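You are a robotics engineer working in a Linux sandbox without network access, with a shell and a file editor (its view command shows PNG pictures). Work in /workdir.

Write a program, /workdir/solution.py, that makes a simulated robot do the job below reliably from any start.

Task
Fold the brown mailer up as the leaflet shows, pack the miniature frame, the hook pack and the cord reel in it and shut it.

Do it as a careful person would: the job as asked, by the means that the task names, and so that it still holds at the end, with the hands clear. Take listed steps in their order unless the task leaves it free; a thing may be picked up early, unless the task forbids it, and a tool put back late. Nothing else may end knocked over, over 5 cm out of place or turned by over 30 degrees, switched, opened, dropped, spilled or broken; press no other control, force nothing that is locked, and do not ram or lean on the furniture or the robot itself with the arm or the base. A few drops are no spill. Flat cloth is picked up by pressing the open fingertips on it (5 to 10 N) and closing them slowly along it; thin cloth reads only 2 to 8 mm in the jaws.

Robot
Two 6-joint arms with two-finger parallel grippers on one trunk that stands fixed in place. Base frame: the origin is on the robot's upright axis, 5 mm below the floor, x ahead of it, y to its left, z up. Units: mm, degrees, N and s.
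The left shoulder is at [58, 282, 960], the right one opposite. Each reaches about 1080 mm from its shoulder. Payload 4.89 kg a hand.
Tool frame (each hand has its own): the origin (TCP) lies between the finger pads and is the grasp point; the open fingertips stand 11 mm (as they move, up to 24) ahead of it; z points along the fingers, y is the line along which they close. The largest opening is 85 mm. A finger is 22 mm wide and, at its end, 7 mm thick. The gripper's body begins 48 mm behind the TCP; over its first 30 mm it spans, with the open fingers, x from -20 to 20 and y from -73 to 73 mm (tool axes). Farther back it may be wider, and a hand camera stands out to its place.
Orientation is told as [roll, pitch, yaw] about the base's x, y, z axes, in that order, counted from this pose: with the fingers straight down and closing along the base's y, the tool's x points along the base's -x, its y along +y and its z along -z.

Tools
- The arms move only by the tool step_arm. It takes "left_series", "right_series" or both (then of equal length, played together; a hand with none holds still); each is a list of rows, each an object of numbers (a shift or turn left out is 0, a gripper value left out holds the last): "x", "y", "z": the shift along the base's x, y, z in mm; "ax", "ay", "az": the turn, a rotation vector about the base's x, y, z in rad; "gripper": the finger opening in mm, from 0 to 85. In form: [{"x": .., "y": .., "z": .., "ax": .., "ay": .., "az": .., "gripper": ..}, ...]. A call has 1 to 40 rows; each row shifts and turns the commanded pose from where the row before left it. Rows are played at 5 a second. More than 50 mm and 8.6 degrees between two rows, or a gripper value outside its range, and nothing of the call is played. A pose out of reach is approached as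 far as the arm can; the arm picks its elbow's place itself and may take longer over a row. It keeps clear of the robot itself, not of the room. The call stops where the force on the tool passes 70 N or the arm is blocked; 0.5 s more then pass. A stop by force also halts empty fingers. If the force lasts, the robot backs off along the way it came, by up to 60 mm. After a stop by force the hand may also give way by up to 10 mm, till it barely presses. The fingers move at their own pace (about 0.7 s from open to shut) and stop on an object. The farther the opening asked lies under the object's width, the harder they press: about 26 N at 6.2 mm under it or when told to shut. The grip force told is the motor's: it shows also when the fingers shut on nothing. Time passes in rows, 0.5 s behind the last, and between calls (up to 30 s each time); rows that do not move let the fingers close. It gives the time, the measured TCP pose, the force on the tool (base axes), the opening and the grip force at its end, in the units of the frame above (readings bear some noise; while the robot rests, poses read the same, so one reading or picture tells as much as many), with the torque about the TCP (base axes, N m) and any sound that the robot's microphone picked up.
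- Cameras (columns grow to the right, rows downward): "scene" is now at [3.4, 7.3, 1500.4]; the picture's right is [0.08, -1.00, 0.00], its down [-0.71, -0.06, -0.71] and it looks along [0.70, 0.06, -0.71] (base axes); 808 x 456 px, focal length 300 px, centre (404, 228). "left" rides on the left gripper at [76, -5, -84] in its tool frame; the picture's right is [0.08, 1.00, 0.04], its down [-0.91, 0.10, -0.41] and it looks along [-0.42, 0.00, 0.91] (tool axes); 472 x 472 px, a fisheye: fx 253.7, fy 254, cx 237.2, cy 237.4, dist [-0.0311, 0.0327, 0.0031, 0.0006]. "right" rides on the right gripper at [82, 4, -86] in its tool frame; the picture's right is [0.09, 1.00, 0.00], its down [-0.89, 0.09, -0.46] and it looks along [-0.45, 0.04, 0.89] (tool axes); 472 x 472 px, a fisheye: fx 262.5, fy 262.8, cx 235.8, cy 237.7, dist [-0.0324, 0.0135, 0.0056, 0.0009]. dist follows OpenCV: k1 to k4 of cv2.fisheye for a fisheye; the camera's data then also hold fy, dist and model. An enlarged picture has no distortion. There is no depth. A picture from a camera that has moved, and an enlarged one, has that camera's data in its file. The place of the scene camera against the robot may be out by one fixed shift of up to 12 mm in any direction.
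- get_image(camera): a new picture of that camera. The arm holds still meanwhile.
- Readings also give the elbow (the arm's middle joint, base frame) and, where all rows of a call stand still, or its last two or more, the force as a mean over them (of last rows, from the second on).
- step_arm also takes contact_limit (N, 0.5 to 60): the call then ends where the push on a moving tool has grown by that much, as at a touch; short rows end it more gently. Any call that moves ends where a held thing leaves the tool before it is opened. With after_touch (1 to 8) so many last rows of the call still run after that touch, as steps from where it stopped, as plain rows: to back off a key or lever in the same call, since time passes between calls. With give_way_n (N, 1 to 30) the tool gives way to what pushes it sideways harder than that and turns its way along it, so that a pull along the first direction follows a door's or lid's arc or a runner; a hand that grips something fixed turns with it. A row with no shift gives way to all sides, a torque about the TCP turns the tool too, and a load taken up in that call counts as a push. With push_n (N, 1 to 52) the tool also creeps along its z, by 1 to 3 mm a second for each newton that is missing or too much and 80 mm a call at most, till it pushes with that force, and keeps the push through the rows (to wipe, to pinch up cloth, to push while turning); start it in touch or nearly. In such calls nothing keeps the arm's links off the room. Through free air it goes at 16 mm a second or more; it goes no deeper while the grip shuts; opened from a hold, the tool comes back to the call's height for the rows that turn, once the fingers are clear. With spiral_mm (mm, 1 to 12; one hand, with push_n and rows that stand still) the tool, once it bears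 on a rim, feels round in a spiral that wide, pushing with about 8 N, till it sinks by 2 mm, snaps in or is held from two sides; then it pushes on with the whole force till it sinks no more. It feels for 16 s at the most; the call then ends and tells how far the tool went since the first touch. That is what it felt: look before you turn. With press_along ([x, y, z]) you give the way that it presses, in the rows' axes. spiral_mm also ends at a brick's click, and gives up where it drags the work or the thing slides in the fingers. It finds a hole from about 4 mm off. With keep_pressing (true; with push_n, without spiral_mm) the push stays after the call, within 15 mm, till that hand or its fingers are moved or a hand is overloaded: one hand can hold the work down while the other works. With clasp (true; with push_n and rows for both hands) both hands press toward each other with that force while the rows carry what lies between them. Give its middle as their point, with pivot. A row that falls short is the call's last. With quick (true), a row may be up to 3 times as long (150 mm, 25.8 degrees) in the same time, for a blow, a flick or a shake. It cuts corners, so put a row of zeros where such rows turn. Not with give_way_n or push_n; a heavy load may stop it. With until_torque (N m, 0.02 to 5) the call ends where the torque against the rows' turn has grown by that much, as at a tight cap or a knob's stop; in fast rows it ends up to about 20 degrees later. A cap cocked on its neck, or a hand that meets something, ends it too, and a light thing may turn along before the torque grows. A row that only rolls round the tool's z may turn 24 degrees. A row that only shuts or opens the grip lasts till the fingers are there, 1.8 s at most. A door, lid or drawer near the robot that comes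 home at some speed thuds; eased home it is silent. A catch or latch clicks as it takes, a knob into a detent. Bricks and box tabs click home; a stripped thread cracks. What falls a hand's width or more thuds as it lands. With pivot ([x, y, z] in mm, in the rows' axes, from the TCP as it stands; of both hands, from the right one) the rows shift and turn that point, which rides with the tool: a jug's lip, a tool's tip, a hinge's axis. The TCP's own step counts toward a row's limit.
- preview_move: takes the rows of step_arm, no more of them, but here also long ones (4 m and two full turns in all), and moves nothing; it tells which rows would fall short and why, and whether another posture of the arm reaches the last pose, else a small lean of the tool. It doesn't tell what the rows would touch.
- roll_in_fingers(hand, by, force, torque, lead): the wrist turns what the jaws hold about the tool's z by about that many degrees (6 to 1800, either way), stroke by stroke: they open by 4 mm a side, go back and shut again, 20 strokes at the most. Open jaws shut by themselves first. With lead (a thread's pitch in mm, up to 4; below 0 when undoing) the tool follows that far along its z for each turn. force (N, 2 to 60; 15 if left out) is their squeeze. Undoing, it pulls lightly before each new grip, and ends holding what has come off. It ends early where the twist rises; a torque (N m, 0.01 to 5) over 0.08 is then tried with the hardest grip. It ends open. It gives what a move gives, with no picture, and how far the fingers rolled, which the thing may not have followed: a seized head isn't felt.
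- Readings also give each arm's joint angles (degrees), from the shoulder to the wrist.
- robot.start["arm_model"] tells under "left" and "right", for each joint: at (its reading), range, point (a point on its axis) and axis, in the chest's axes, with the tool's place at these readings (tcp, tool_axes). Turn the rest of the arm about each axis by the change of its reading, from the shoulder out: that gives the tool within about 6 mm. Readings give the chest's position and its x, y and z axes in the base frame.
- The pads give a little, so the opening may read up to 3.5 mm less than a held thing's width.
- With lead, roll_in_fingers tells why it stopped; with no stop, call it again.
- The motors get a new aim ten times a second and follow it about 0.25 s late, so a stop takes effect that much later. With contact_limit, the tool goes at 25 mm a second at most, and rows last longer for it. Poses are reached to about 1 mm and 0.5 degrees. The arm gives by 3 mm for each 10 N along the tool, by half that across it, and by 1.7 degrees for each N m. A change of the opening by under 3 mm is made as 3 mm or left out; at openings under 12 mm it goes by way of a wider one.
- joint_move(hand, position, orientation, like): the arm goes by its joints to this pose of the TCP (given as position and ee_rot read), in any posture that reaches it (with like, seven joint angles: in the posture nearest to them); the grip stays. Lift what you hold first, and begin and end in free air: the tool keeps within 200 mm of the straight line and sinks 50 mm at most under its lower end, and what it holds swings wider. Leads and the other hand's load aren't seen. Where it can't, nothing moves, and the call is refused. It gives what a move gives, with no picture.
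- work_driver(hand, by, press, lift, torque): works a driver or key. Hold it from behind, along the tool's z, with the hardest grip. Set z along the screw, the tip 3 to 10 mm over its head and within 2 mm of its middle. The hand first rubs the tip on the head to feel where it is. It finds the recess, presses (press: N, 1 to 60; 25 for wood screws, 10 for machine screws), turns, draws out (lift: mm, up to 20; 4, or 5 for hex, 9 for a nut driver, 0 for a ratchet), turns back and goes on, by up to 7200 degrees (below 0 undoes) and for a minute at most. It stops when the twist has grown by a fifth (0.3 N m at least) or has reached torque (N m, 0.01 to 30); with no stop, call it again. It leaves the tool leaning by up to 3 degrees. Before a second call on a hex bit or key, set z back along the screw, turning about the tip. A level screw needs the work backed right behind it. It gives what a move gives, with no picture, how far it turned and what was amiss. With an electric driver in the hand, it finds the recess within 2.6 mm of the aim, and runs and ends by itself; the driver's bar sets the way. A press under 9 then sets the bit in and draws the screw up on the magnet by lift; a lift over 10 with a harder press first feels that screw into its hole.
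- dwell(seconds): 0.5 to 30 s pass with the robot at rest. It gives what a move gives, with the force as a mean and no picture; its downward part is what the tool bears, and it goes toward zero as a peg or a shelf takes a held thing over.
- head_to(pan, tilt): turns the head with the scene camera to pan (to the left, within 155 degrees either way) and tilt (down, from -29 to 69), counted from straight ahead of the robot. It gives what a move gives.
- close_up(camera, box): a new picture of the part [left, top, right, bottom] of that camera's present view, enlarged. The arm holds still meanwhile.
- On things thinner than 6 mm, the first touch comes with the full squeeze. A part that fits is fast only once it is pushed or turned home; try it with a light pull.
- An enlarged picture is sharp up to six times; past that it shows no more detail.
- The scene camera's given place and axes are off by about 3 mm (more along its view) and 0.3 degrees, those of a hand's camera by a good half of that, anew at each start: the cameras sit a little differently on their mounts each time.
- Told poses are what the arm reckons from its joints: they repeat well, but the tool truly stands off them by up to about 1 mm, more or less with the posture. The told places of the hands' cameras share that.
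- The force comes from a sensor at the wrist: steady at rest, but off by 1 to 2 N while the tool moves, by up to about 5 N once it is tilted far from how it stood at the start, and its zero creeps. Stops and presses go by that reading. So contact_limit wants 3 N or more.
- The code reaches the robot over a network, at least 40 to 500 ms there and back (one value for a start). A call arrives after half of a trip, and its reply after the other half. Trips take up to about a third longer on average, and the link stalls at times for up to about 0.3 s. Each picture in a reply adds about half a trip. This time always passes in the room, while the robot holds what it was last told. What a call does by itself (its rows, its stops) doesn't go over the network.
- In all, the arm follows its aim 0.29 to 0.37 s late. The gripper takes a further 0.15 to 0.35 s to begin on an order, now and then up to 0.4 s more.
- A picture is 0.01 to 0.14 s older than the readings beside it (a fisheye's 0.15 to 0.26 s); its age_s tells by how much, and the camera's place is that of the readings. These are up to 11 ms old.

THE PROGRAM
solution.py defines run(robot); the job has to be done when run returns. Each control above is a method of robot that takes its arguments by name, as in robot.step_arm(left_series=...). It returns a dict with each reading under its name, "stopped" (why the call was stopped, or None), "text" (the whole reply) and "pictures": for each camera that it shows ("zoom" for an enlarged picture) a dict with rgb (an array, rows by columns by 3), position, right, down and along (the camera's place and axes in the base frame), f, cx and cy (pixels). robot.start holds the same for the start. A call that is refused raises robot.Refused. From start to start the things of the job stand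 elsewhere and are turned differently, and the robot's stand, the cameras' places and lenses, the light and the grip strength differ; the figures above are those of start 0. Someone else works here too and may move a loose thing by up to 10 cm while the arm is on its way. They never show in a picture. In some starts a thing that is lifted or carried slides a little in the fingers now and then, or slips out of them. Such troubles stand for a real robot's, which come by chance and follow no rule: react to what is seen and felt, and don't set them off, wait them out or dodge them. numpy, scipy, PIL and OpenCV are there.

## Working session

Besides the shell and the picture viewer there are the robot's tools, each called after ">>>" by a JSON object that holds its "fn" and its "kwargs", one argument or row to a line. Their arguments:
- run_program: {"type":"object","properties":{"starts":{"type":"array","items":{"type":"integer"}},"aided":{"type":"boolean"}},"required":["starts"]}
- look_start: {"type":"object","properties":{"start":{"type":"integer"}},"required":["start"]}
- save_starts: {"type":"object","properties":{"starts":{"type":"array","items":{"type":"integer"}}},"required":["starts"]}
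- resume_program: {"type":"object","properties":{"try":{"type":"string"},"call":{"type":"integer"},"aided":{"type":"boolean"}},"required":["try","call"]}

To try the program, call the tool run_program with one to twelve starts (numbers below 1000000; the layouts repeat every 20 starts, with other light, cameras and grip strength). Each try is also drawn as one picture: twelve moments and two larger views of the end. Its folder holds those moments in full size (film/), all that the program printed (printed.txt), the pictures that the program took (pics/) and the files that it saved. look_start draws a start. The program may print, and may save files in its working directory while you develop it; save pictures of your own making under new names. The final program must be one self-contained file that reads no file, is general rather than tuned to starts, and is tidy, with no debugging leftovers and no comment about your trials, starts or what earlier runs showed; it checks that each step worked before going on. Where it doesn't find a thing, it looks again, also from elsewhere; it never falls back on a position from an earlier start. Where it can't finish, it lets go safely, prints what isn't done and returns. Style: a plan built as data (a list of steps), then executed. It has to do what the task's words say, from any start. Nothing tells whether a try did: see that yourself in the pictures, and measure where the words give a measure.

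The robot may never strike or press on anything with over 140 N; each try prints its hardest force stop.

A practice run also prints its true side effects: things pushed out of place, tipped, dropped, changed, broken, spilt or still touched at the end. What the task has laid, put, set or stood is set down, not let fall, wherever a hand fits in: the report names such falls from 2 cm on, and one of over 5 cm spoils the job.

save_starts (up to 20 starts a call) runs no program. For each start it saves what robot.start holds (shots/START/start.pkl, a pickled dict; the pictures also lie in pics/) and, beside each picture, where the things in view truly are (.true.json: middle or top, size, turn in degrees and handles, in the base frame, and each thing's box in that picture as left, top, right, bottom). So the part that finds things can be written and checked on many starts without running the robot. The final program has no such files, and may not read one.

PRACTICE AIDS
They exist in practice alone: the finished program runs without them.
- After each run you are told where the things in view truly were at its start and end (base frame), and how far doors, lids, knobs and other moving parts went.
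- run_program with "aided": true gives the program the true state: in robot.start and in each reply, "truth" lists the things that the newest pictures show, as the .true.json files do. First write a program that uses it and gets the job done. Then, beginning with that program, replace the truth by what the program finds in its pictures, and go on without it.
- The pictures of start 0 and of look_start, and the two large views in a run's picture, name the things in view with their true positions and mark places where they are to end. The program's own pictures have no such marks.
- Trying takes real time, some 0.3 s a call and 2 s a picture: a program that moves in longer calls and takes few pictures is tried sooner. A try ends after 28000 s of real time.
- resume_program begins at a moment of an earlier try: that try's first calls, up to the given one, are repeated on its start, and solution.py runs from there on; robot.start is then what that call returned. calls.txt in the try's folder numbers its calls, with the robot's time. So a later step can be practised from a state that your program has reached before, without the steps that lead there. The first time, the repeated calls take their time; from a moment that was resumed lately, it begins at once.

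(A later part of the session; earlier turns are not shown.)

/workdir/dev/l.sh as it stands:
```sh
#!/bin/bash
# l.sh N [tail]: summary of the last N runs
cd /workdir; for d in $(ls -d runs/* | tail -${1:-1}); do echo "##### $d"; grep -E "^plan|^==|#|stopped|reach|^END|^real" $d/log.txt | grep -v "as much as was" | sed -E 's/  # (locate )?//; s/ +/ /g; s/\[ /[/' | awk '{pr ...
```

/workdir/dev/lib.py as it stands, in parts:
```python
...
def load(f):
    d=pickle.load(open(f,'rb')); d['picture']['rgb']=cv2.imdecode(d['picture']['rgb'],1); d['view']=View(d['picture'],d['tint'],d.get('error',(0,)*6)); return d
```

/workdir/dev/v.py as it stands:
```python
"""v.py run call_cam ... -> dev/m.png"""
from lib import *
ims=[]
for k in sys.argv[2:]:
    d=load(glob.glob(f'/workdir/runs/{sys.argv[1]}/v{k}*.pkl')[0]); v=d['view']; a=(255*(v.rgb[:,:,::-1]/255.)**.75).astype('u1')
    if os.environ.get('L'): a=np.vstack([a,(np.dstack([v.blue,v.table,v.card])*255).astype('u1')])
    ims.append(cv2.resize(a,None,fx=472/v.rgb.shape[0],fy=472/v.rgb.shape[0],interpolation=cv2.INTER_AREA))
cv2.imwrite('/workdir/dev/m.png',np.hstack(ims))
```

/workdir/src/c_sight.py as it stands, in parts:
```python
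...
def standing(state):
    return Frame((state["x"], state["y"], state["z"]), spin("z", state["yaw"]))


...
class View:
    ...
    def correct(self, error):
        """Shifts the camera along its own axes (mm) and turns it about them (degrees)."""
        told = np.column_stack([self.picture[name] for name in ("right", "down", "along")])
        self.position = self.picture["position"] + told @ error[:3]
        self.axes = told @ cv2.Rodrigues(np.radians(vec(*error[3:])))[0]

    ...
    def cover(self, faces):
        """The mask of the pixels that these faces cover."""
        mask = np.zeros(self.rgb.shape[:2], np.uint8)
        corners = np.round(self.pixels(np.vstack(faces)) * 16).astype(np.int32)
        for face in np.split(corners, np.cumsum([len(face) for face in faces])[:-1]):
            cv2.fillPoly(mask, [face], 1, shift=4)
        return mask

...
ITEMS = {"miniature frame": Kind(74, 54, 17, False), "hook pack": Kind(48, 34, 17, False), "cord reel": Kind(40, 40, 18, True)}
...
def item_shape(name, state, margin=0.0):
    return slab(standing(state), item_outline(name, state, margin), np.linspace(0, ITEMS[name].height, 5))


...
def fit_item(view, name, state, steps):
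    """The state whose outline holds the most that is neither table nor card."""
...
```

>>> {"fn": "run_program", "kwargs": {
  "starts": [0,2,3,4,7,10],
  "aided": true
}}

```text
start 0: the program ran to its end; ended at 706 s after 322 calls; force stops 0; side effects: none; picture: runs/041_start0/film.png
truly, at the start (base frame, mm): brown mailer middle [646.0, -76.0, 747.0], turned -53.0 degrees; miniature frame middle [610.0, 229.0, 753.0], turned 172.0 degrees; brown mailer inside top [650.0, -74.0, 748.0], turned -53.0 degrees; hook pack middle [958.0, -2.0, 754.0], turned 97.0 degrees; cord reel middle [869.0, 109.0, 755.0], turned -75.0 degrees; mailer leaflet middle [866.0, 290.0, 878.0], turned -39.0 degrees; brown mailer left lid wing middle [720.0, 101.0, 747.0], turned to 0.0 degrees (shut 90.0, open 0.0); brown mailer left back ear middle [645.0, 60.0, 747.0], turned to 0.0 degrees (shut 90.0, open 0.0); brown mailer left inner wall middle [541.0, 62.0, 747.0], turned to 0.0 degrees (shut 90.0, open 0.0); brown mailer front wall middle [581.0, -126.0, 747.0], turned to 0.0 degrees (shut 90.0, open 0.0); brown mailer right front ear middle [648.0, -213.0, 747.0], turned to -0.0 degrees (shut 90.0, open 0.0); brown mailer left wall top middle [559.0, 39.0, 747.0], turned to 0.0 degrees (shut 90.0, open 0.0); brown mailer left outer wall middle [577.0, 15.0, 747.0], turned to -0.0 degrees (shut 90.0, open 0.0); light switch rocker middle [911.0, 385.0, 1198.0], turned to 7.0 degrees (shut -7.0, open 7.0); brown mailer left front ear middle [515.0, -38.0, 747.0], turned to -0.0 degrees (shut 90.0, open 0.0); brown mailer right outer wall middle [716.0, -168.0, 747.0], turned to -0.0 degrees (shut 90.0, open 0.0)
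truly, at the end (base frame, mm): brown mailer middle [561.0, 10.0, 747.0], turned -69.0 degrees; miniature frame middle [553.0, 46.0, 756.0], turned -165.0 degrees; brown mailer inside top [565.0, 11.0, 748.0], turned -69.0 degrees; hook pack middle [958.0, -2.0, 754.0], turned 97.0 degrees; cord reel middle [869.0, 109.0, 755.0], turned -75.0 degrees; brown mailer right lid wing middle [663.0, -54.0, 854.0], turned to 0.0 degrees (shut 90.0, open 0.0); brown mailer right wall top middle [592.0, -70.0, 799.0], turned to 93.6 degrees (shut 90.0, open 0.0); brown mailer right front ear middle [562.0, -81.0, 772.0], turned to 89.5 degrees (shut 90.0, open 0.0); brown mailer right outer wall middle [593.0, -73.0, 773.0], turned to 89.5 degrees (shut 90.0, open 0.0); brown mailer right inner wall middle [590.0, -66.0, 773.0], turned to 85.7 degrees (shut 90.0, open 0.0); brown mailer right back ear middle [622.0, -58.0, 772.0], turned to 89.5 degrees (shut 90.0, open 0.0); brown mailer tuck flap middle [648.0, 44.0, 927.0], turned to -6.1 degrees (shut 90.0, open 0.0); brown mailer lid middle [628.0, 35.0, 853.0], turned to -14.3 degrees (shut 90.0, open 0.0); brown mailer front wall middle [508.0, -11.0, 773.0], turned to 89.6 degrees (shut 90.0, open 0.0); brown mailer back wall middle [614.0, 30.0, 773.0], turned to 89.4 degrees (shut 90.0, open 0.0); brown mailer left wall top middle [530.0, 89.0, 799.0], turned to 92.6 degrees (shut 90.0, open 0.0)
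truly, parts that move: brown mailer left lid wing turns from 90 (shut) to 0 (open) degrees: 0 at the start, 0 to 1.5 on the way, 1.4 at the end; brown mailer left back ear turns from 90 (shut) to 0 (open) degrees: 0 at the start, -62.9 to 165.7 on the way, 89.5 at the end; brown mailer left inner wall turns from 90 (shut) to 0 (open) degrees: 0 at the start, 0 to 111.3 on the way, 86.7 at the end; brown mailer front wall turns from 90 (shut) to 0 (open) degrees: 0 at the start, 0 to 137 on the way, 89.6 at the end; brown mailer right front ear turns from 90 (shut) to 0 (open) degrees: -0 at the start, -4.8 to 164.5 on the way, 89.5 at the end; brown mailer left wall top turns from 90 (shut) to 0 (open) degrees: 0 at the start, 0 to 98.5 on the way, 92.6 at the end; brown mailer left outer wall turns from 90 (shut) to 0 (open) degrees: -0 at the start, -0 to 90.5 on the way, 89.5 at the end; light switch rocker turns from -7 (shut) to 7 (open) degrees: 7 at the start, 7 to 7 on the way, 7 at the end
Trying to pack the hook pack: the hook pack has been moved
Trying to pack the hook pack: the hook pack has been moved
Trying to pack the hook pack: the hook pack has been moved
FAILED pack the hook pack

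start 2: the program ran to its end; ended at 663 s after 330 calls; force stops 0; side effects: none; picture: runs/041_start2/film.png
truly, at the start (base frame, mm): brown mailer middle [530.0, 49.0, 751.0], turned -65.0 degrees; miniature frame middle [613.0, 271.0, 757.0], turned -90.0 degrees; brown mailer inside top [534.0, 51.0, 752.0], turned -65.0 degrees; hook pack middle [934.0, -1.0, 758.0], turned -151.0 degrees; cord reel middle [673.0, -167.0, 758.0], turned 129.0 degrees; light switch rocker middle [902.0, 379.0, 1202.0], turned to 7.0 degrees (shut -7.0, open 7.0); brown mailer right inner wall middle [605.0, -109.0, 751.0], turned to 0.0 degrees (shut 90.0, open 0.0); brown mailer right wall top middle [592.0, -82.0, 751.0], turned to 0.0 degrees (shut 90.0, open 0.0); mailer leaflet middle [852.0, 287.0, 882.0], turned -43.0 degrees; brown mailer right outer wall middle [579.0, -55.0, 751.0], turned to -0.0 degrees (shut 90.0, open 0.0); brown mailer right back ear middle [651.0, -16.0, 751.0], turned to 0.0 degrees (shut 90.0, open 0.0); brown mailer right front ear middle [503.0, -85.0, 751.0], turned to -0.0 degrees (shut 90.0, open 0.0); brown mailer left lid wing middle [639.0, 206.0, 751.0], turned to 0.0 degrees (shut 90.0, open 0.0); brown mailer right lid wing middle [721.0, 32.0, 751.0], turned to 0.0 degrees (shut 90.0, open 0.0); brown mailer left back ear middle [557.0, 183.0, 751.0], turned to 0.0 degrees (shut 90.0, open 0.0); door lever middle [626.0, 685.0, 1030.0], turned to -0.0 degrees (shut 0.0, open 40.0)
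truly, at the end (base frame, mm): brown mailer middle [514.0, 63.0, 751.0], turned -82.0 degrees; miniature frame middle [512.0, 103.0, 760.0], turned 5.0 degrees; brown mailer inside top [518.0, 63.0, 752.0], turned -82.0 degrees; hook pack middle [934.0, -1.0, 758.0], turned -151.0 degrees; cord reel middle [673.0, -167.0, 758.0], turned 129.0 degrees; brown mailer left lid wing middle [576.0, 168.0, 857.0], turned to 1.4 degrees (shut 90.0, open 0.0); brown mailer left wall top middle [503.0, 147.0, 804.0], turned to 92.8 degrees (shut 90.0, open 0.0); brown mailer left front ear middle [471.0, 143.0, 776.0], turned to 89.5 degrees (shut 90.0, open 0.0); brown mailer left outer wall middle [502.0, 151.0, 778.0], turned to 89.5 degrees (shut 90.0, open 0.0); brown mailer left inner wall middle [503.0, 143.0, 778.0], turned to 86.4 degrees (shut 90.0, open 0.0); brown mailer left back ear middle [535.0, 151.0, 776.0], turned to 89.5 degrees (shut 90.0, open 0.0); brown mailer lid middle [589.0, 73.0, 856.0], turned to -18.8 degrees (shut 90.0, open 0.0); brown mailer tuck flap middle [616.0, 77.0, 928.0], turned to -3.6 degrees (shut 90.0, open 0.0); brown mailer front wall middle [458.0, 55.0, 777.0], turned to 89.5 degrees (shut 90.0, open 0.0); brown mailer back wall middle [570.0, 70.0, 778.0], turned to 89.4 degrees (shut 90.0, open 0.0); brown mailer right wall top middle [526.0, -22.0, 804.0], turned to 92.7 degrees (shut 90.0, open 0.0)
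truly, parts that move: light switch rocker turns from -7 (shut) to 7 (open) degrees: 7 at the start, 7 to 7 on the way, 7 at the end; brown mailer right inner wall turns from 90 (shut) to 0 (open) degrees: 0 at the start, 0 to 111.2 on the way, 86.6 at the end; brown mailer right wall top turns from 90 (shut) to 0 (open) degrees: 0 at the start, 0 to 99 on the way, 92.7 at the end; brown mailer right outer wall turns from 90 (shut) to 0 (open) degrees: -0 at the start, -0 to 90.6 on the way, 89.5 at the end; brown mailer right back ear turns from 90 (shut) to 0 (open) degrees: 0 at the start, -68.2 to 162.1 on the way, 89.5 at the end; brown mailer right front ear turns from 90 (shut) to 0 (open) degrees: -0 at the start, -2.7 to 164.5 on the way, 89.5 at the end; brown mailer left lid wing turns from 90 (shut) to 0 (open) degrees: 0 at the start, 0 to 1.5 on the way, 1.4 at the end; brown mailer right lid wing turns from 90 (shut) to 0 (open) degrees: 0 at the start, 0 to 0 on the way, 0 at the end
Trying to pack the hook pack: the hook pack has been moved
Trying to pack the hook pack: the hook pack has been moved
Trying to pack the hook pack: the hook pack has been moved
FAILED pack the hook pack

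start 3: the program ran to its end; ended at 672 s after 332 calls; force stops 0; side effects: none; picture: runs/041_start3/film.png
truly, at the start (base frame, mm): brown mailer middle [584.0, -111.0, 741.0], turned -58.0 degrees; miniature frame middle [672.0, 177.0, 748.0], turned -51.0 degrees; brown mailer inside top [587.0, -109.0, 742.0], turned -58.0 degrees; hook pack middle [856.0, -100.0, 748.0], turned -119.0 degrees; cord reel middle [808.0, -225.0, 749.0], turned 140.0 degrees; brown mailer left inner wall middle [492.0, 37.0, 741.0], turned to 0.0 degrees (shut 90.0, open 0.0); brown mailer left back ear middle [596.0, 25.0, 741.0], turned to 0.0 degrees (shut 90.0, open 0.0); brown mailer left wall top middle [508.0, 12.0, 741.0], turned to 0.0 degrees (shut 90.0, open 0.0); brown mailer left outer wall middle [523.0, -13.0, 741.0], turned to -0.0 degrees (shut 90.0, open 0.0); brown mailer left lid wing middle [674.0, 58.0, 741.0], turned to 0.0 degrees (shut 90.0, open 0.0); brown mailer left front ear middle [456.0, -61.0, 741.0], turned to -0.0 degrees (shut 90.0, open 0.0); brown mailer back wall middle [654.0, -68.0, 741.0], turned to -0.0 degrees (shut 90.0, open 0.0); brown mailer lid middle [724.0, -25.0, 741.0], turned to -0.0 degrees (shut 90.0, open 0.0); brown mailer right front ear middle [571.0, -247.0, 741.0], turned to -0.0 degrees (shut 90.0, open 0.0); brown mailer right wall top middle [659.0, -234.0, 741.0], turned to 0.0 degrees (shut 90.0, open 0.0); brown mailer tuck flap middle [790.0, 16.0, 741.0], turned to -0.0 degrees (shut 90.0, open 0.0)
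truly, at the end (base frame, mm): brown mailer middle [523.0, -39.0, 741.0], turned -80.0 degrees; miniature frame middle [524.0, 0.0, 751.0], turned 1.0 degrees; brown mailer inside top [527.0, -38.0, 742.0], turned -80.0 degrees; hook pack middle [737.0, 85.0, 748.0], turned -116.0 degrees; cord reel middle [808.0, -225.0, 749.0], turned 140.0 degrees; brown mailer left lid wing middle [580.0, 68.0, 847.0], turned to 1.4 degrees (shut 90.0, open 0.0); brown mailer left wall top middle [509.0, 45.0, 794.0], turned to 92.8 degrees (shut 90.0, open 0.0); brown mailer left front ear middle [477.0, 39.0, 766.0], turned to 89.5 degrees (shut 90.0, open 0.0); brown mailer left outer wall middle [508.0, 48.0, 768.0], turned to 89.5 degrees (shut 90.0, open 0.0); brown mailer left inner wall middle [509.0, 41.0, 768.0], turned to 86.4 degrees (shut 90.0, open 0.0); brown mailer tuck flap middle [622.0, -22.0, 919.0], turned to -3.0 degrees (shut 90.0, open 0.0); brown mailer lid middle [597.0, -26.0, 846.0], turned to -17.7 degrees (shut 90.0, open 0.0); brown mailer front wall middle [468.0, -49.0, 767.0], turned to 89.4 degrees (shut 90.0, open 0.0); brown mailer back wall middle [579.0, -29.0, 768.0], turned to 89.4 degrees (shut 90.0, open 0.0); brown mailer right wall top middle [538.0, -123.0, 794.0], turned to 93.2 degrees (shut 90.0, open 0.0); brown mailer right lid wing middle [614.0, -121.0, 847.0], turned to 0.3 degrees (shut 90.0, open 0.0)
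truly, parts that move: brown mailer left inner wall turns from 90 (shut) to 0 (open) degrees: 0 at the start, 0 to 111.5 on the way, 86.4 at the end; brown mailer left back ear turns from 90 (shut) to 0 (open) degrees: 0 at the start, -56.4 to 159.2 on the way, 89.5 at the end; brown mailer left wall top turns from 90 (shut) to 0 (open) degrees: 0 at the start, 0 to 98.9 on the way, 92.8 at the end; brown mailer left outer wall turns from 90 (shut) to 0 (open) degrees: -0 at the start, -0 to 90.5 on the way, 89.5 at the end; brown mailer left lid wing turns from 90 (shut) to 0 (open) degrees: 0 at the start, 0 to 1.5 on the way, 1.4 at the end; brown mailer left front ear turns from 90 (shut) to 0 (open) degrees: -0 at the start, -5.5 to 166.3 on the way, 89.5 at the end; brown mailer back wall turns from 90 (shut) to 0 (open) degrees: -0 at the start, -0 to 154.1 on the way, 89.4 at the end; brown mailer lid turns from 90 (shut) to 0 (open) degrees: -0 at the start, -44.1 to 23.2 on the way, -17.7 at the end
Trying to pack the hook pack: the hook pack cannot be reached without knocking something
Trying to pack the hook pack: the hook pack is not where it was seen
Trying to pack the hook pack: the left jaws read 51 mm, not 32 to 44
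FAILED pack the hook pack

start 4: the program ran to its end; ended at 787 s after 333 calls; force stops 0; side effects: none; picture: runs/041_start4/film.png
truly, at the start (base frame, mm): brown mailer middle [530.0, -78.0, 738.0], turned -40.0 degrees; miniature frame middle [511.0, 159.0, 745.0], turned 23.0 degrees; brown mailer inside top [533.0, -75.0, 740.0], turned -40.0 degrees; hook pack middle [887.0, -161.0, 746.0], turned -60.0 degrees; cord reel middle [789.0, -192.0, 746.0], turned 148.0 degrees; box frame door middle [845.0, -228.0, 920.0], turned to 105.0 degrees (shut 0.0, open 105.0); brown mailer left lid wing middle [563.0, 111.0, 738.0], turned to 0.0 degrees (shut 90.0, open 0.0); brown mailer left back ear middle [499.0, 55.0, 738.0], turned to 0.0 degrees (shut 90.0, open 0.0); brown mailer lid middle [636.0, 48.0, 738.0], turned to -0.0 degrees (shut 90.0, open 0.0); brown mailer right inner wall middle [663.0, -190.0, 738.0], turned to 0.0 degrees (shut 90.0, open 0.0); box frame middle [822.0, -404.0, 764.0], turned -7.0 degrees; brown mailer tuck flap middle [686.0, 107.0, 738.0], turned to -0.0 degrees (shut 90.0, open 0.0); brown mailer right wall top middle [641.0, -171.0, 738.0], turned to 0.0 degrees (shut 90.0, open 0.0); brown mailer back wall middle [584.0, -14.0, 738.0], turned to -0.0 degrees (shut 90.0, open 0.0); brown mailer right front ear middle [561.0, -211.0, 738.0], turned to -0.0 degrees (shut 90.0, open 0.0); brown mailer left wall top middle [419.0, 15.0, 738.0], turned to 0.0 degrees (shut 90.0, open 0.0)
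truly, at the end (base frame, mm): brown mailer middle [481.0, -93.0, 738.0], turned -68.0 degrees; miniature frame middle [468.0, -61.0, 748.0], turned 23.0 degrees; brown mailer inside top [484.0, -92.0, 740.0], turned -68.0 degrees; hook pack middle [887.0, -161.0, 746.0], turned -60.0 degrees; cord reel middle [789.0, -192.0, 746.0], turned 148.0 degrees; brown mailer left lid wing middle [512.0, 23.0, 845.0], turned to 1.4 degrees (shut 90.0, open 0.0); brown mailer left wall top middle [449.0, -15.0, 791.0], turned to 92.5 degrees (shut 90.0, open 0.0); brown mailer left front ear middle [419.0, -27.0, 764.0], turned to 89.5 degrees (shut 90.0, open 0.0); brown mailer left outer wall middle [447.0, -11.0, 765.0], turned to 89.5 degrees (shut 90.0, open 0.0); brown mailer left inner wall middle [450.0, -18.0, 765.0], turned to 86.7 degrees (shut 90.0, open 0.0); brown mailer left back ear middle [478.0, -3.0, 764.0], turned to 89.5 degrees (shut 90.0, open 0.0); brown mailer lid middle [548.0, -66.0, 844.0], turned to -16.1 degrees (shut 90.0, open 0.0); brown mailer tuck flap middle [571.0, -57.0, 918.0], turned to -5.9 degrees (shut 90.0, open 0.0); brown mailer front wall middle [428.0, -115.0, 765.0], turned to 89.4 degrees (shut 90.0, open 0.0); brown mailer back wall middle [533.0, -72.0, 765.0], turned to 89.4 degrees (shut 90.0, open 0.0); brown mailer right wall top middle [513.0, -172.0, 791.0], turned to 93.5 degrees (shut 90.0, open 0.0)
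truly, parts that move: box frame door turns from 0 (shut) to 105 (open) degrees: 105 at the start, 105 to 105 on the way, 105 at the end; brown mailer left lid wing turns from 90 (shut) to 0 (open) degrees: 0 at the start, 0 to 1.5 on the way, 1.4 at the end; brown mailer left back ear turns from 90 (shut) to 0 (open) degrees: 0 at the start, -62.2 to 164.1 on the way, 89.5 at the end; brown mailer lid turns from 90 (shut) to 0 (open) degrees: -0 at the start, -46.5 to 48 on the way, -16.1 at the end; brown mailer right inner wall turns from 90 (shut) to 0 (open) degrees: 0 at the start, 0 to 112 on the way, 85.7 at the end; brown mailer tuck flap turns from 90 (shut) to 0 (open) degrees: -0 at the start, -18.6 to 4.9 on the way, -5.9 at the end; brown mailer right wall top turns from 90 (shut) to 0 (open) degrees: 0 at the start, 0 to 98.5 on the way, 93.5 at the end; brown mailer back wall turns from 90 (shut) to 0 (open) degrees: -0 at the start, -0 to 155.8 on the way, 89.4 at the end
Trying to pack the hook pack: the hook pack has been moved
Trying to pack the hook pack: the hook pack has been moved
Trying to pack the hook pack: the hook pack has been moved
FAILED pack the hook pack

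start 7: the program ran to its end; ended at 674 s after 338 calls; force stops 0; side effects: none; picture: runs/041_start7/film.png
truly, at the start (base frame, mm): brown mailer middle [496.0, -116.0, 736.0], turned -23.0 degrees; miniature frame middle [490.0, 167.0, 743.0], turned 166.0 degrees; brown mailer inside top [497.0, -112.0, 737.0], turned -23.0 degrees; hook pack middle [821.0, -62.0, 743.0], turned 78.0 degrees; cord reel middle [733.0, -113.0, 743.0], turned 136.0 degrees; left brass clasp middle [641.0, -380.0, 778.0], turned to 80.0 degrees (shut 0.0, open 80.0); brown mailer tuck flap middle [589.0, 108.0, 736.0], turned to -0.0 degrees (shut 90.0, open 0.0); right brass clasp middle [729.0, -471.0, 778.0], turned to 80.0 degrees (shut 0.0, open 80.0); mailer leaflet middle [795.0, 193.0, 867.0], turned -46.0 degrees; brown mailer lid middle [559.0, 36.0, 736.0], turned to -0.0 degrees (shut 90.0, open 0.0); brown mailer left lid wing middle [471.0, 74.0, 736.0], turned to 0.0 degrees (shut 90.0, open 0.0); brown mailer right lid wing middle [648.0, 0.0, 736.0], turned to 0.0 degrees (shut 90.0, open 0.0); brown mailer right front ear middle [565.0, -234.0, 736.0], turned to -0.0 degrees (shut 90.0, open 0.0); brown mailer back wall middle [528.0, -39.0, 736.0], turned to -0.0 degrees (shut 90.0, open 0.0); brown mailer left back ear middle [426.0, 2.0, 736.0], turned to 0.0 degrees (shut 90.0, open 0.0); box frame middle [802.0, -313.0, 761.0], turned -46.0 degrees
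truly, at the end (base frame, mm): brown mailer middle [504.0, -91.0, 736.0], turned -95.0 degrees; miniature frame middle [507.0, -50.0, 746.0], turned 176.0 degrees; brown mailer inside top [508.0, -91.0, 737.0], turned -95.0 degrees; hook pack middle [775.0, -7.0, 743.0], turned 78.0 degrees; cord reel middle [733.0, -113.0, 743.0], turned 136.0 degrees; brown mailer right lid wing middle [571.0, -194.0, 841.0], turned to 0.0 degrees (shut 90.0, open 0.0); brown mailer right wall top middle [496.0, -176.0, 788.0], turned to 92.5 degrees (shut 90.0, open 0.0); brown mailer right front ear middle [464.0, -172.0, 761.0], turned to 89.7 degrees (shut 90.0, open 0.0); brown mailer right outer wall middle [496.0, -179.0, 762.0], turned to 89.5 degrees (shut 90.0, open 0.0); brown mailer right inner wall middle [496.0, -172.0, 762.0], turned to 86.7 degrees (shut 90.0, open 0.0); brown mailer right back ear middle [528.0, -178.0, 761.0], turned to 89.7 degrees (shut 90.0, open 0.0); brown mailer lid middle [579.0, -98.0, 840.0], turned to -19.4 degrees (shut 90.0, open 0.0); brown mailer tuck flap middle [606.0, -100.0, 913.0], turned to 0.2 degrees (shut 90.0, open 0.0); brown mailer front wall middle [448.0, -86.0, 762.0], turned to 90.1 degrees (shut 90.0, open 0.0); brown mailer back wall middle [560.0, -96.0, 762.0], turned to 89.4 degrees (shut 90.0, open 0.0); brown mailer left wall top middle [512.0, -6.0, 789.0], turned to 91.3 degrees (shut 90.0, open 0.0)
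truly, parts that move: left brass clasp turns from 0 (shut) to 80 (open) degrees: 80 at the start, 80 to 80 on the way, 80 at the end; brown mailer tuck flap turns from 90 (shut) to 0 (open) degrees: -0 at the start, -14.7 to 4.4 on the way, 0.2 at the end; right brass clasp turns from 0 (shut) to 80 (open) degrees: 80 at the start, 80 to 80 on the way, 80 at the end; brown mailer lid turns from 90 (shut) to 0 (open) degrees: -0 at the start, -47.1 to 18.4 on the way, -19.4 at the end; brown mailer left lid wing turns from 90 (shut) to 0 (open) degrees: 0 at the start, 0 to 1.5 on the way, 1.4 at the end; brown mailer right lid wing turns from 90 (shut) to 0 (open) degrees: 0 at the start, 0 to 0 on the way, 0 at the end; brown mailer right front ear turns from 90 (shut) to 0 (open) degrees: -0 at the start, -5.2 to 163.8 on the way, 89.7 at the end; brown mailer back wall turns from 90 (shut) to 0 (open) degrees: -0 at the start, -0 to 155.1 on the way, 89.4 at the end
Trying to pack the miniature frame: the miniature frame has been moved
Trying to pack the hook pack: the hook pack has been moved
Trying to pack the hook pack: the hook pack has been moved
Trying to pack the hook pack: the hook pack has been moved
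FAILED pack the hook pack

start 10: the program ran to its end; ended at 836 s after 404 calls; force stops 0; side effects: none; picture: runs/041_start10/film.png
truly, at the start (base frame, mm): brown mailer middle [492.0, 68.0, 733.0], turned -128.0 degrees; miniature frame middle [732.0, 197.0, 741.0], turned -119.0 degrees; brown mailer inside top [495.0, 65.0, 735.0], turned -128.0 degrees; hook pack middle [731.0, -125.0, 741.0], turned 54.0 degrees; cord reel middle [650.0, -210.0, 741.0], turned 144.0 degrees; box frame door middle [667.0, -408.0, 914.0], turned to 105.0 degrees (shut 0.0, open 105.0); brown mailer right lid wing middle [565.0, -110.0, 733.0], turned to 0.0 degrees (shut 90.0, open 0.0); brown mailer left inner wall middle [598.0, 206.0, 733.0], turned to 0.0 degrees (shut 90.0, open 0.0); brown mailer left wall top middle [580.0, 182.0, 733.0], turned to 0.0 degrees (shut 90.0, open 0.0); brown mailer left outer wall middle [562.0, 159.0, 733.0], turned to -0.0 degrees (shut 90.0, open 0.0); box frame middle [503.0, -342.0, 758.0], turned -112.0 degrees; brown mailer left front ear middle [494.0, 204.0, 733.0], turned to -0.0 degrees (shut 90.0, open 0.0); brown mailer tuck flap middle [684.0, -80.0, 733.0], turned to -0.0 degrees (shut 90.0, open 0.0); brown mailer left back ear middle [624.0, 105.0, 733.0], turned to 0.0 degrees (shut 90.0, open 0.0); left brass clasp middle [380.0, -228.0, 774.0], turned to 80.0 degrees (shut 0.0, open 80.0); brown mailer lid middle [623.0, -33.0, 733.0], turned to -0.0 degrees (shut 90.0, open 0.0)
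truly, at the end (base frame, mm): brown mailer middle [518.0, 127.0, 733.0], turned -89.0 degrees; miniature frame middle [521.0, 167.0, 744.0], turned 1.0 degrees; brown mailer inside top [522.0, 127.0, 735.0], turned -89.0 degrees; hook pack middle [543.0, 99.0, 744.0], turned 1.0 degrees; cord reel middle [494.0, 101.0, 744.0], turned -125.0 degrees; right brass clasp middle [335.0, -341.0, 774.0], turned to 80.0 degrees (shut 0.0, open 80.0); box frame door middle [667.0, -408.0, 914.0], turned to 105.0 degrees (shut 0.0, open 105.0); left brass clasp middle [380.0, -228.0, 774.0], turned to 80.0 degrees (shut 0.0, open 80.0); box frame middle [503.0, -342.0, 758.0], turned -112.0 degrees; brown mailer left wall top middle [517.0, 212.0, 786.0], turned to 93.4 degrees (shut 90.0, open 0.0); brown mailer left front ear middle [485.0, 212.0, 759.0], turned to 89.5 degrees (shut 90.0, open 0.0); brown mailer left lid wing middle [517.0, 203.0, 767.0], turned to 94.5 degrees (shut 90.0, open 0.0); brown mailer left outer wall middle [517.0, 216.0, 760.0], turned to 89.5 degrees (shut 90.0, open 0.0); brown mailer left inner wall middle [517.0, 209.0, 760.0], turned to 85.8 degrees (shut 90.0, open 0.0); brown mailer left back ear middle [549.0, 213.0, 758.0], turned to 89.5 degrees (shut 90.0, open 0.0); brown mailer lid middle [519.0, 127.0, 786.0], turned to 89.2 degrees (shut 90.0, open 0.0)
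truly, parts that move: box frame door turns from 0 (shut) to 105 (open) degrees: 105 at the start, 105 to 105 on the way, 105 at the end; brown mailer right lid wing turns from 90 (shut) to 0 (open) degrees: 0 at the start, 0 to 153.7 on the way, 89.9 at the end; brown mailer left inner wall turns from 90 (shut) to 0 (open) degrees: 0 at the start, 0 to 111.9 on the way, 85.8 at the end; brown mailer left wall top turns from 90 (shut) to 0 (open) degrees: 0 at the start, 0 to 95 on the way, 93.4 at the end; brown mailer left outer wall turns from 90 (shut) to 0 (open) degrees: -0 at the start, -0 to 90.7 on the way, 89.5 at the end; brown mailer left front ear turns from 90 (shut) to 0 (open) degrees: -0 at the start, -0 to 163.6 on the way, 89.5 at the end; brown mailer tuck flap turns from 90 (shut) to 0 (open) degrees: -0 at the start, -14 to 110.9 on the way, 90.4 at the end; brown mailer left back ear turns from 90 (shut) to 0 (open) degrees: 0 at the start, -32.5 to 163.2 on the way, 89.5 at the end
```

```bash
cd /workdir; dev/l.sh 6 | grep -E "^#####|^plan|pack|^END|^real|stopped" | cut -c1-400; grep -E "# (spot|fit|grasp|draw)" runs/041_start3/log.txt | cut -c1-120 | tr '\n' ';' | sed 's/  */ /g'
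```

```text
##### runs/041_start0
 | spot miniature frame [-7. -2.] (603, 227) | spot hook pack [-10. -1.] (948, -3) | spot cord reel [-1. 1.] (868, 110) | survey err [0.9 0.6 -0.3] 0.3 
plan 44 [('left', [298.0, 48.0], -53), ('right', [304.0, 73.0], -53), ('right', [194.0, 128.0], -69)] left
== pack the miniature frame None call 245 t 533 | grasp 0.2 left 0 22 -1.0 | err [1.3 -0.5 -0.3] 0.7 back 85/89 lid -8/-14 | spot miniature frame [-2. 1.] (608, 230) | fit miniature frame [0.8 1.1] 0 79.0 58.5 [77.0, 56.0, 17.0] | err [1.7 -0.5 -0.3] 0.7 back 
== pack the hook pack None call 271 t 586 | grasp 1.0 left 180 22 -1 | draw 0.5 left | err [1.6 -0.7 -0.3] 0.6 back 85/89 lid -8/-14 | spot hook pack [-0. -1.] (958, -3) | grasp 10.3 left 180 30 -1 | draw 0.9 right | err [-0.6 -0.8 -0.3] 0.1 back 85/89 lid -9/
real 867
END {'F': 90, 'B': 89, 'lid': -14, 'tuck': -6, 'eLF': 90, 'eRF': 90, 'eLB': 90, 'eRB': 90, 'oL': 90, 'oR': 90, 'tL': 93, 'tR': 94, 'iL': 87, 'iR': 86, 'wL': 1, 'wR': 0} [([-36.0, 5.0, 11.0], 0), ([153.0, 366.0, 9.0], 0), ([18.0, 323.0, 10.0], 0)]
Trying to pack the hook pack: the hook pack has been moved
Trying to pack the hook pack: the hook pack has been moved
Trying to pack the hook pack: the hook pack has been moved
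FAILED pack the hook pack
##### runs/041_start10
 | spot miniature frame [-6. -1.] (726, 196) | spot hook pack [-5. -2.] (726, -127) | spot cord reel [-1. -2.] (649, -212) | survey err [-0.4 1.3 -0.1] 0.5 
plan 41 [('right', [238.0, 64.0], -127), ('left', [301.0, 56.0], -127), ('right', [191.0, 111.0], -90)] left
== pack the miniature frame None call 244 t 510 | grasp 0.4 left 0 8 -1 | err [1.3 0. -0.1] 0.3 back 82/89 lid 4/-7 | spot miniature frame [2. 4.] (734, 201) | fit miniature frame [0.4 -0.4] 0 73.0 56.5 [71.0, 52.0, 17.0] | err [1.1 0.2 -0.1] 0.6 back 82/89 li
== pack the hook pack None call 270 t 567 | grasp 0.3 right 180 15 1 | err [-0.3 -0.2 -0.1] 0.1 back 82/89 lid 3/-7 | spot hook pack [-2. -4.] (729, -129) | fit hook pack [-0.6 1.9] 0 49.25 36.0 [50.0, 36.0, 17.0] | err [0.6 -0. -0.1] 0.1 back 82/89 lid 3/-7 |
== pack the cord reel None call 290 t 605 | grasp 0.5 right 90 8 1.0 | err [0.7 -0. -0.1] 0.2 back 82/89 lid 3/-7 | spot cord reel [1. 1.] (651, -209) | fit cord reel [-0.2 1.4] 36 40 42.75 [41.0, 41.0, 18.0] | err [-0. -0.2 -0.1] 0.2 back 82/89 lid 3/-7 | spo
real 1085
END {'F': 89, 'B': 91, 'lid': 89, 'tuck': 90, 'eLF': 90, 'eRF': 90, 'eLB': 90, 'eRB': 90, 'oL': 90, 'oR': 90, 'tL': 93, 'tR': 92, 'iL': 86, 'iR': 87, 'wL': 94, 'wR': 90} [([-40.0, 4.0, 12.0], 0), ([28.0, 25.0, 12.0], 0), ([26.0, -24.0, 12.0], 0)]
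##### runs/041_start2
 | spot miniature frame [-7. -1.] (606, 270) | spot hook pack [-11. -2.] (923, -3) | spot cord reel [0. -1.] (673, -168) | survey err [0.4 0.6 -0. ] 0.4 
plan 39 [('left', [144.0, 63.0], -65), ('right', [144.0, 63.0], -65), ('right', [154.0, 143.0], -83)] left
== pack the miniature frame None call 241 t 480 | grasp 0.3 left 0 8 -1.0 | err [-0. -1.8 -0. ] 0.6 back 87/89 lid -16/-19 | spot miniature frame [3. 4.] (616, 275) | fit miniature frame [-2.8 1.4] 0 78.0 56.25 [72.0, 53.0, 16.0] | err [0.1 -1.6 -0. ] 0.4 back
== pack the hook pack None call 267 t 532 | grasp 12.6 right 180 30 1 | draw 1.8 left | err [0. -1.7 -0. ] 0.4 back 87/89 lid -16/-19 | spot hook pack [-3. 1.] (931, 0) | fit hook pack [-0.6 -0.2] 1 45.0 32.0 [47.0, 34.0, 17.0] | grasp 1.9 right 180 22 1 | dra
real 857
END {'F': 90, 'B': 89, 'lid': -19, 'tuck': -4, 'eLF': 90, 'eRF': 90, 'eLB': 90, 'eRB': 90, 'oL': 90, 'oR': 90, 'tL': 93, 'tR': 93, 'iL': 86, 'iR': 87, 'wL': 1, 'wR': 0} [([-40.0, 4.0, 11.0], 0), ([122.0, 407.0, 9.0], 0), ([250.0, 125.0, 9.0], 0)]
Trying to pack the hook pack: the hook pack has been moved
Trying to pack the hook pack: the hook pack has been moved
Trying to pack the hook pack: the hook pack has been moved
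FAILED pack the hook pack
##### runs/041_start3
 | spot miniature frame [-5. 1.] (667, 178) | spot hook pack [-6. 0.] (850, -100) | spot cord reel [2. -2.] (810, -227) | survey err [-0.5 0.6 -0.5] -0.4 
plan 43 [('left', [219.0, 47.0], -58), ('right', [243.0, 79.0], -58), ('right', [133.0, 134.0], -81)] left
== pack the miniature frame None call 240 t 491 | grasp 0.9 left 0 30 -1 | err [0.4 -0.6 -0.5] 0.5 back 82/89 lid -9/-18 | spot miniature frame [3. 1.] (675, 178) | fit miniature frame [2. 1.5] 0 80.5 59.0 [79.0, 57.0, 17.0] | err [0.5 -0.4 -0.5] 0.6 back 82/8
== pack the hook pack None call 266 t 541 | grasp 12.5 right 0 -22 0 | draw 1.2 left | err [0.7 -0.5 -0.5] 0.8 back 82/89 lid -8/-18 | spot hook pack [-4. 0.] (852, -100) | fit hook pack [-1. -0.6] 0 44.5 30.5 [46.0, 33.0, 17.0] | grasp 1.7 right 180 22 0 | dr
real 876
END {'F': 89, 'B': 89, 'lid': -18, 'tuck': -3, 'eLF': 90, 'eRF': 90, 'eLB': 90, 'eRB': 90, 'oL': 90, 'oR': 90, 'tL': 93, 'tR': 93, 'iL': 86, 'iR': 86, 'wL': 1, 'wR': 0} [([-38.0, 8.0, 12.0], 0), ([-85.0, 232.0, 9.0], 0), ([233.0, 248.0, 10.0], 0)]
Trying to pack the hook pack: the hook pack cannot be reached without knocking something
Trying to pack the hook pack: the hook pack is not where it was seen
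Trying to pack the hook pack: the left jaws read 51 mm, not 32 to 44
FAILED pack the hook pack
##### runs/041_start4
 | spot miniature frame [-4. -2.] (507, 157) | spot hook pack [-7. -2.] (880, -163) | spot cord reel [-2. -3.] (787, -195) | survey err [1.8 -0.7 0.1] -0.2 
plan 40 [('left', [273.0, 93.0], -40), ('right', [344.0, 68.0], -40), ('right', [234.0, 98.0], -68)] left
== pack the miniature frame None call 244 t 574 | grasp 0.1 left 180 8 -1.0 | err [2.7 -2.2 0.1] 0.9 back 86/89 lid -10/-16 | spot miniature frame [-1. -2.] (510, 157) | fit miniature frame [-0.8 0.2] 0 74.5 57.75 [78.0, 57.0, 17.0] | err [2.8 -2.2 0.1] 0.9 ba
== pack the hook pack None call 270 t 630 | grasp 1.4 left 180 -32 -1 | draw 0.9 left | err [3. -2.2 0.1] 0.9 back 86/89 lid -10/-16 | spot hook pack [-5. 1.] (882, -160) | fit hook pack [0.5 0.1] 0 45.0 31.5 [47.0, 34.0, 18.0] | grasp 3.1 left 0 22 -1 | draw 
real 943
END {'F': 89, 'B': 89, 'lid': -16, 'tuck': -6, 'eLF': 90, 'eRF': 90, 'eLB': 90, 'eRB': 90, 'oL': 90, 'oR': 90, 'tL': 92, 'tR': 94, 'iL': 87, 'iR': 86, 'wL': 1, 'wR': 0} [([-35.0, -0.0, 11.0], 0), ([215.0, 351.0, 9.0], 0), ([207.0, 248.0, 9.0], 0)]
Trying to pack the hook pack: the hook pack has been moved
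Trying to pack the hook pack: the hook pack has been moved
Trying to pack the hook pack: the hook pack has been moved
FAILED pack the hook pack
##### runs/041_start7
 | spot miniature frame [-6. -0.] (484, 167) | spot hook pack [-5. 1.] (816, -61) | spot cord reel [1. -0.] (734, -113) | survey err [-0.2 0.4 -0.2] 0.3 
plan 35 [('left', [282.0, 95.0], -23), ('right', [345.0, 48.0], -23), ('right', [265.0, 128.0], -96)] right
== pack the miniature frame None call 240 t 488 | grasp 0.0 left 0 8 -1.0 | err [0.3 -1.6 -0.2] -0.0 back 85/89 lid -14/-19 | spot miniature frame [-3. 1.] (484, 132) | grasp 0.0 left 0 8 -1.0 | err [0.3 -2.8 -0.2] 0.1 back 85/89 lid -16/-19 | spot miniature f
== pack the hook pack None call 275 t 546 | grasp 1.1 left 0 15 -1 | draw 0.5 left | err [0.5 -2.4 -0.2] -0.1 back 85/89 lid -15/-19 | spot hook pack [-2. 1.] (819, -61) | grasp 3.8 left 180 -22 -1 | draw 1.0 left | err [0.4 -1.8 -0.2] 0.0 back 85/89 lid -15/-
real 837
END {'F': 90, 'B': 89, 'lid': -19, 'tuck': 0, 'eLF': 90, 'eRF': 90, 'eLB': 90, 'eRB': 90, 'oL': 90, 'oR': 90, 'tL': 91, 'tR': 92, 'iL': 88, 'iR': 87, 'wL': 1, 'wR': 0} [([-41.0, -1.0, 12.0], 0), ([-107.0, 263.0, 9.0], 0), ([2.0, 230.0, 9.0], 0)]
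Trying to pack the miniature frame: the miniature frame has been moved
Trying to pack the hook pack: the hook pack has been moved
Trying to pack the hook pack: the hook pack has been moved
Trying to pack the hook pack: the hook pack has been moved
FAILED pack the hook pack
 # spot miniature frame [-5. 1.] (667, 178); # spot hook pack [-6. 0.] (850, -100); # spot cord reel [ 2. -2.] (810, -227); # grasp 0.9 left 0 30 -1; # spot miniature frame [3. 1.] (675, 178); # fit miniature frame [2. 1.5] 0 80.5 59.0 [79.0, 57.0, 17.0]; # spot miniature frame [ 4. -2.] (528, -2); # spot miniature frame [4. 3.] (528, 3); # grasp 12.5 right 0 -22 0; # draw 1.2 left; # spot hook pack [-4. 0.] (852, -100); # fit hook pack [-1. -0.6] 0 44.5 30.5 [46.0, 33.0, 17.0]; # grasp 1.7 right 180 22 0; # draw 0.8 left; # spot hook pack [-2. 3.] (808, -41); # fit hook pack [-0.7 -1.5] 0 44.25 31.0 [46.0, 33.0, 17.0]; # grasp 1.3 left 180 15 0; # draw 0.7 left; # spot hook pack [-3. 1.] (781, 28); # fit hook pack [-0.3 -1.2] 0 44.0 31.75 [46.0, 33.0, 17.0]; # grasp 1.2 left 180 8 0; # draw 0.7 left; # spot hook pack None None; # spot hook pack None None; # spot hook pack None None; # spot hook pack [-3. 10.] (733, 94); # grasp 0.7 left 0 30 -1; # spot hook pack [-8. 8.] (728, 92); # fit hook pack [1.6 2.2] -72 40.5 39.0 [46.0, 33.0, 17.0];
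```

View /workdir/runs/041_start10/film.png

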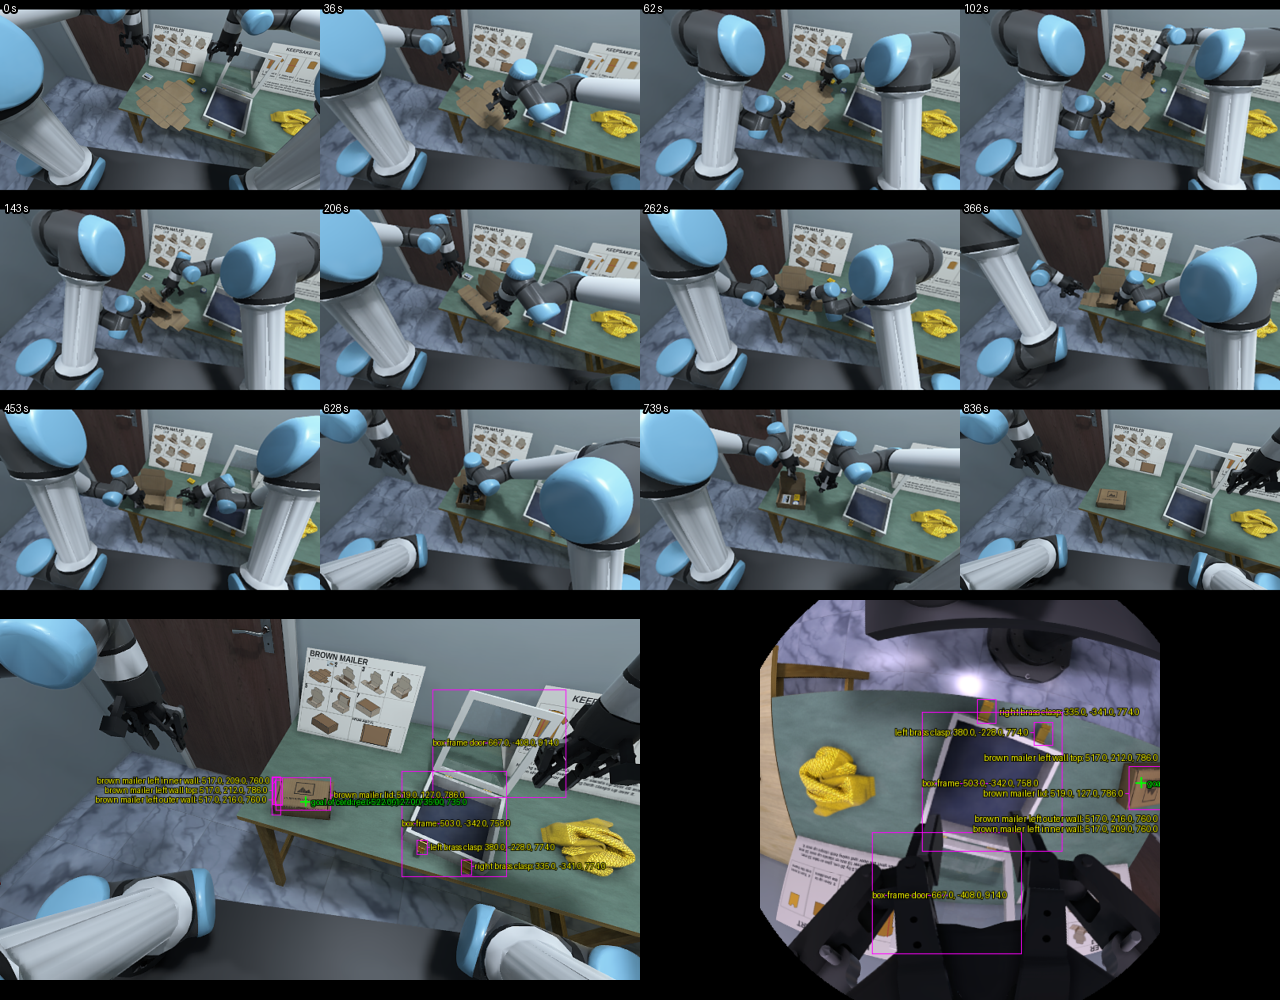

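```bash
cd /workdir/dev && cat lib.py; ls ../runs/041_start3/ | grep -E "^v" | tr '\n' ' '; grep -nE "frame\(" ../runs/041_start7/log.txt | head -5 | cut -c1-200
```

```text
import sys,glob,pickle,json,time,os
for f in sorted(glob.glob('/workdir/src/[a-g]_*.py')): exec(compile(open(f).read(),f,'exec'))
def truth(n): return {t['name']:t for f in glob.glob(f'/workdir/shots/{n}/pics/*.true.json') for t in json.load(open(f))['things']}
def load(f):
    d=pickle.load(open(f,'rb')); d['picture']['rgb']=cv2.imdecode(d['picture']['rgb'],1); d['view']=View(d['picture'],d['tint'],d.get('error',(0,)*6)); return d
v003_scene.pkl v004_scene.pkl v007_left.pkl v008_right.pkl v015_left.pkl v016_right.pkl v019_left.pkl v020_right.pkl v023_left.pkl v024_right.pkl v028_left.pkl v029_right.pkl v035_left.pkl v036_right.pkl v063_left.pkl v064_right.pkl v073_left.pkl v074_right.pkl v080_left.pkl v081_right.pkl v087_left.pkl v088_right.pkl v095_left.pkl v096_right.pkl v102_left.pkl v103_right.pkl v109_left.pkl v110_right.pkl v118_left.pkl v119_right.pkl v127_left.pkl v128_right.pkl v135_left.pkl v136_right.pkl v142_left.pkl v143_right.pkl v151_left.pkl v152_right.pkl v160_left.pkl v161_right.pkl v166_left.pkl v167_right.pkl v179_left.pkl v180_right.pkl v195_left.pkl v196_right.pkl v203_left.pkl v204_right.pkl v210_left.pkl v211_right.pkl v223_left.pkl v224_right.pkl v239_left.pkl v240_right.pkl v247_left.pkl v248_right.pkl v251_left.pkl v265_left.pkl v266_right.pkl v269_left.pkl v270_right.pkl v273_left.pkl v281_left.pkl v282_right.pkl v285_left.pkl v293_left.pkl v294_right.pkl v297_left.pkl v305_left.pkl v306_right.pkl v309_left.pkl v314_left.pkl v315_right.pkl v318_scene.pkl v319_scene.pkl v322_left.pkl v323_right.pkl v326_left.pkl 144:[168] raise_side L(-191 2 43|0 1 4|85) frame(-252 -38 11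 y261 t3) 
147:[171] raise_side L(-158 2 43|-1 1 4|85) frame(-219 -38 10 y261 t4) 
149:[173] raise_side R(39 -55 6|3 -3 28|3) frame(-218 -38 10 y261 t2) 
150:[174] raise_side L(-117 1 113|0 2 -1|85) oL=46 tL=8 iL=7 frame(-219 -38 9 y261 t0) 
233:[264] pack L(-6 -11 74|-1 0 -1|51) frame(-6 -13 77 y270 t0) 
```

```bash
cd /workdir/dev && python3 v.py 041_start3 004 309 326 && python3 - <<'P'
from lib import *
for n in (0,2,3,4,7,10):
    d=load(f'/workdir/runs/041_start{n}/v004_scene.pkl'); j=pickle.load(open(sorted(glob.glob(f'/workdir/runs/041_start{n}/job*.pkl'))[0],'rb'))
    v=d['view']; v.correct(j['errors']['scene']); out=[]
    for k,it in j['items'].items():
        t=j['truth'][k]
        if ITEMS[k].round: continue
        fs=[fit_item(v,k,{**it,'yaw':it['yaw']+g},dict(x=3,y=3,yaw=10)) for g in (0,45,90,135)]
        lay=v.lit-2*v.table-2*v.card
        f=max(fs,key=lambda s:(lay*v.cover(item_shape(k,s))).sum())
        w=lambda a:round((a-t['yaw']+90)%180-90)
        out.append((k[:4],w(it['yaw']),w(f['yaw']),(standing(f).origin-t['centre'])[:2].round().tolist()))
    print(n,v.rgb.shape,out)
P
```

```text
0 (456, 808, 3) [('mini', -2, -2, [-1.0, 1.0]), ('hook', 83, -7, [1.0, 1.0])]
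2 (456, 808, 3) [('mini', 0, 0, [0.0, 1.0]), ('hook', -9, -4, [5.0, -1.0])]
3 (456, 808, 3) [('mini', 1, 2, [0.0, 3.0]), ('hook', 9, 9, [1.0, 0.0])]
4 (456, 808, 3) [('mini', 7, 2, [1.0, 0.0]), ('hook', 10, 8, [1.0, -3.0])]
7 (456, 808, 3) [('mini', 4, -1, [-1.0, 1.0]), ('hook', -88, 2, [2.0, 1.0])]
10 (456, 808, 3) [('mini', -1, 2, [2.0, 1.0]), ('hook', 6, 2, [1.0, -2.0])]
```

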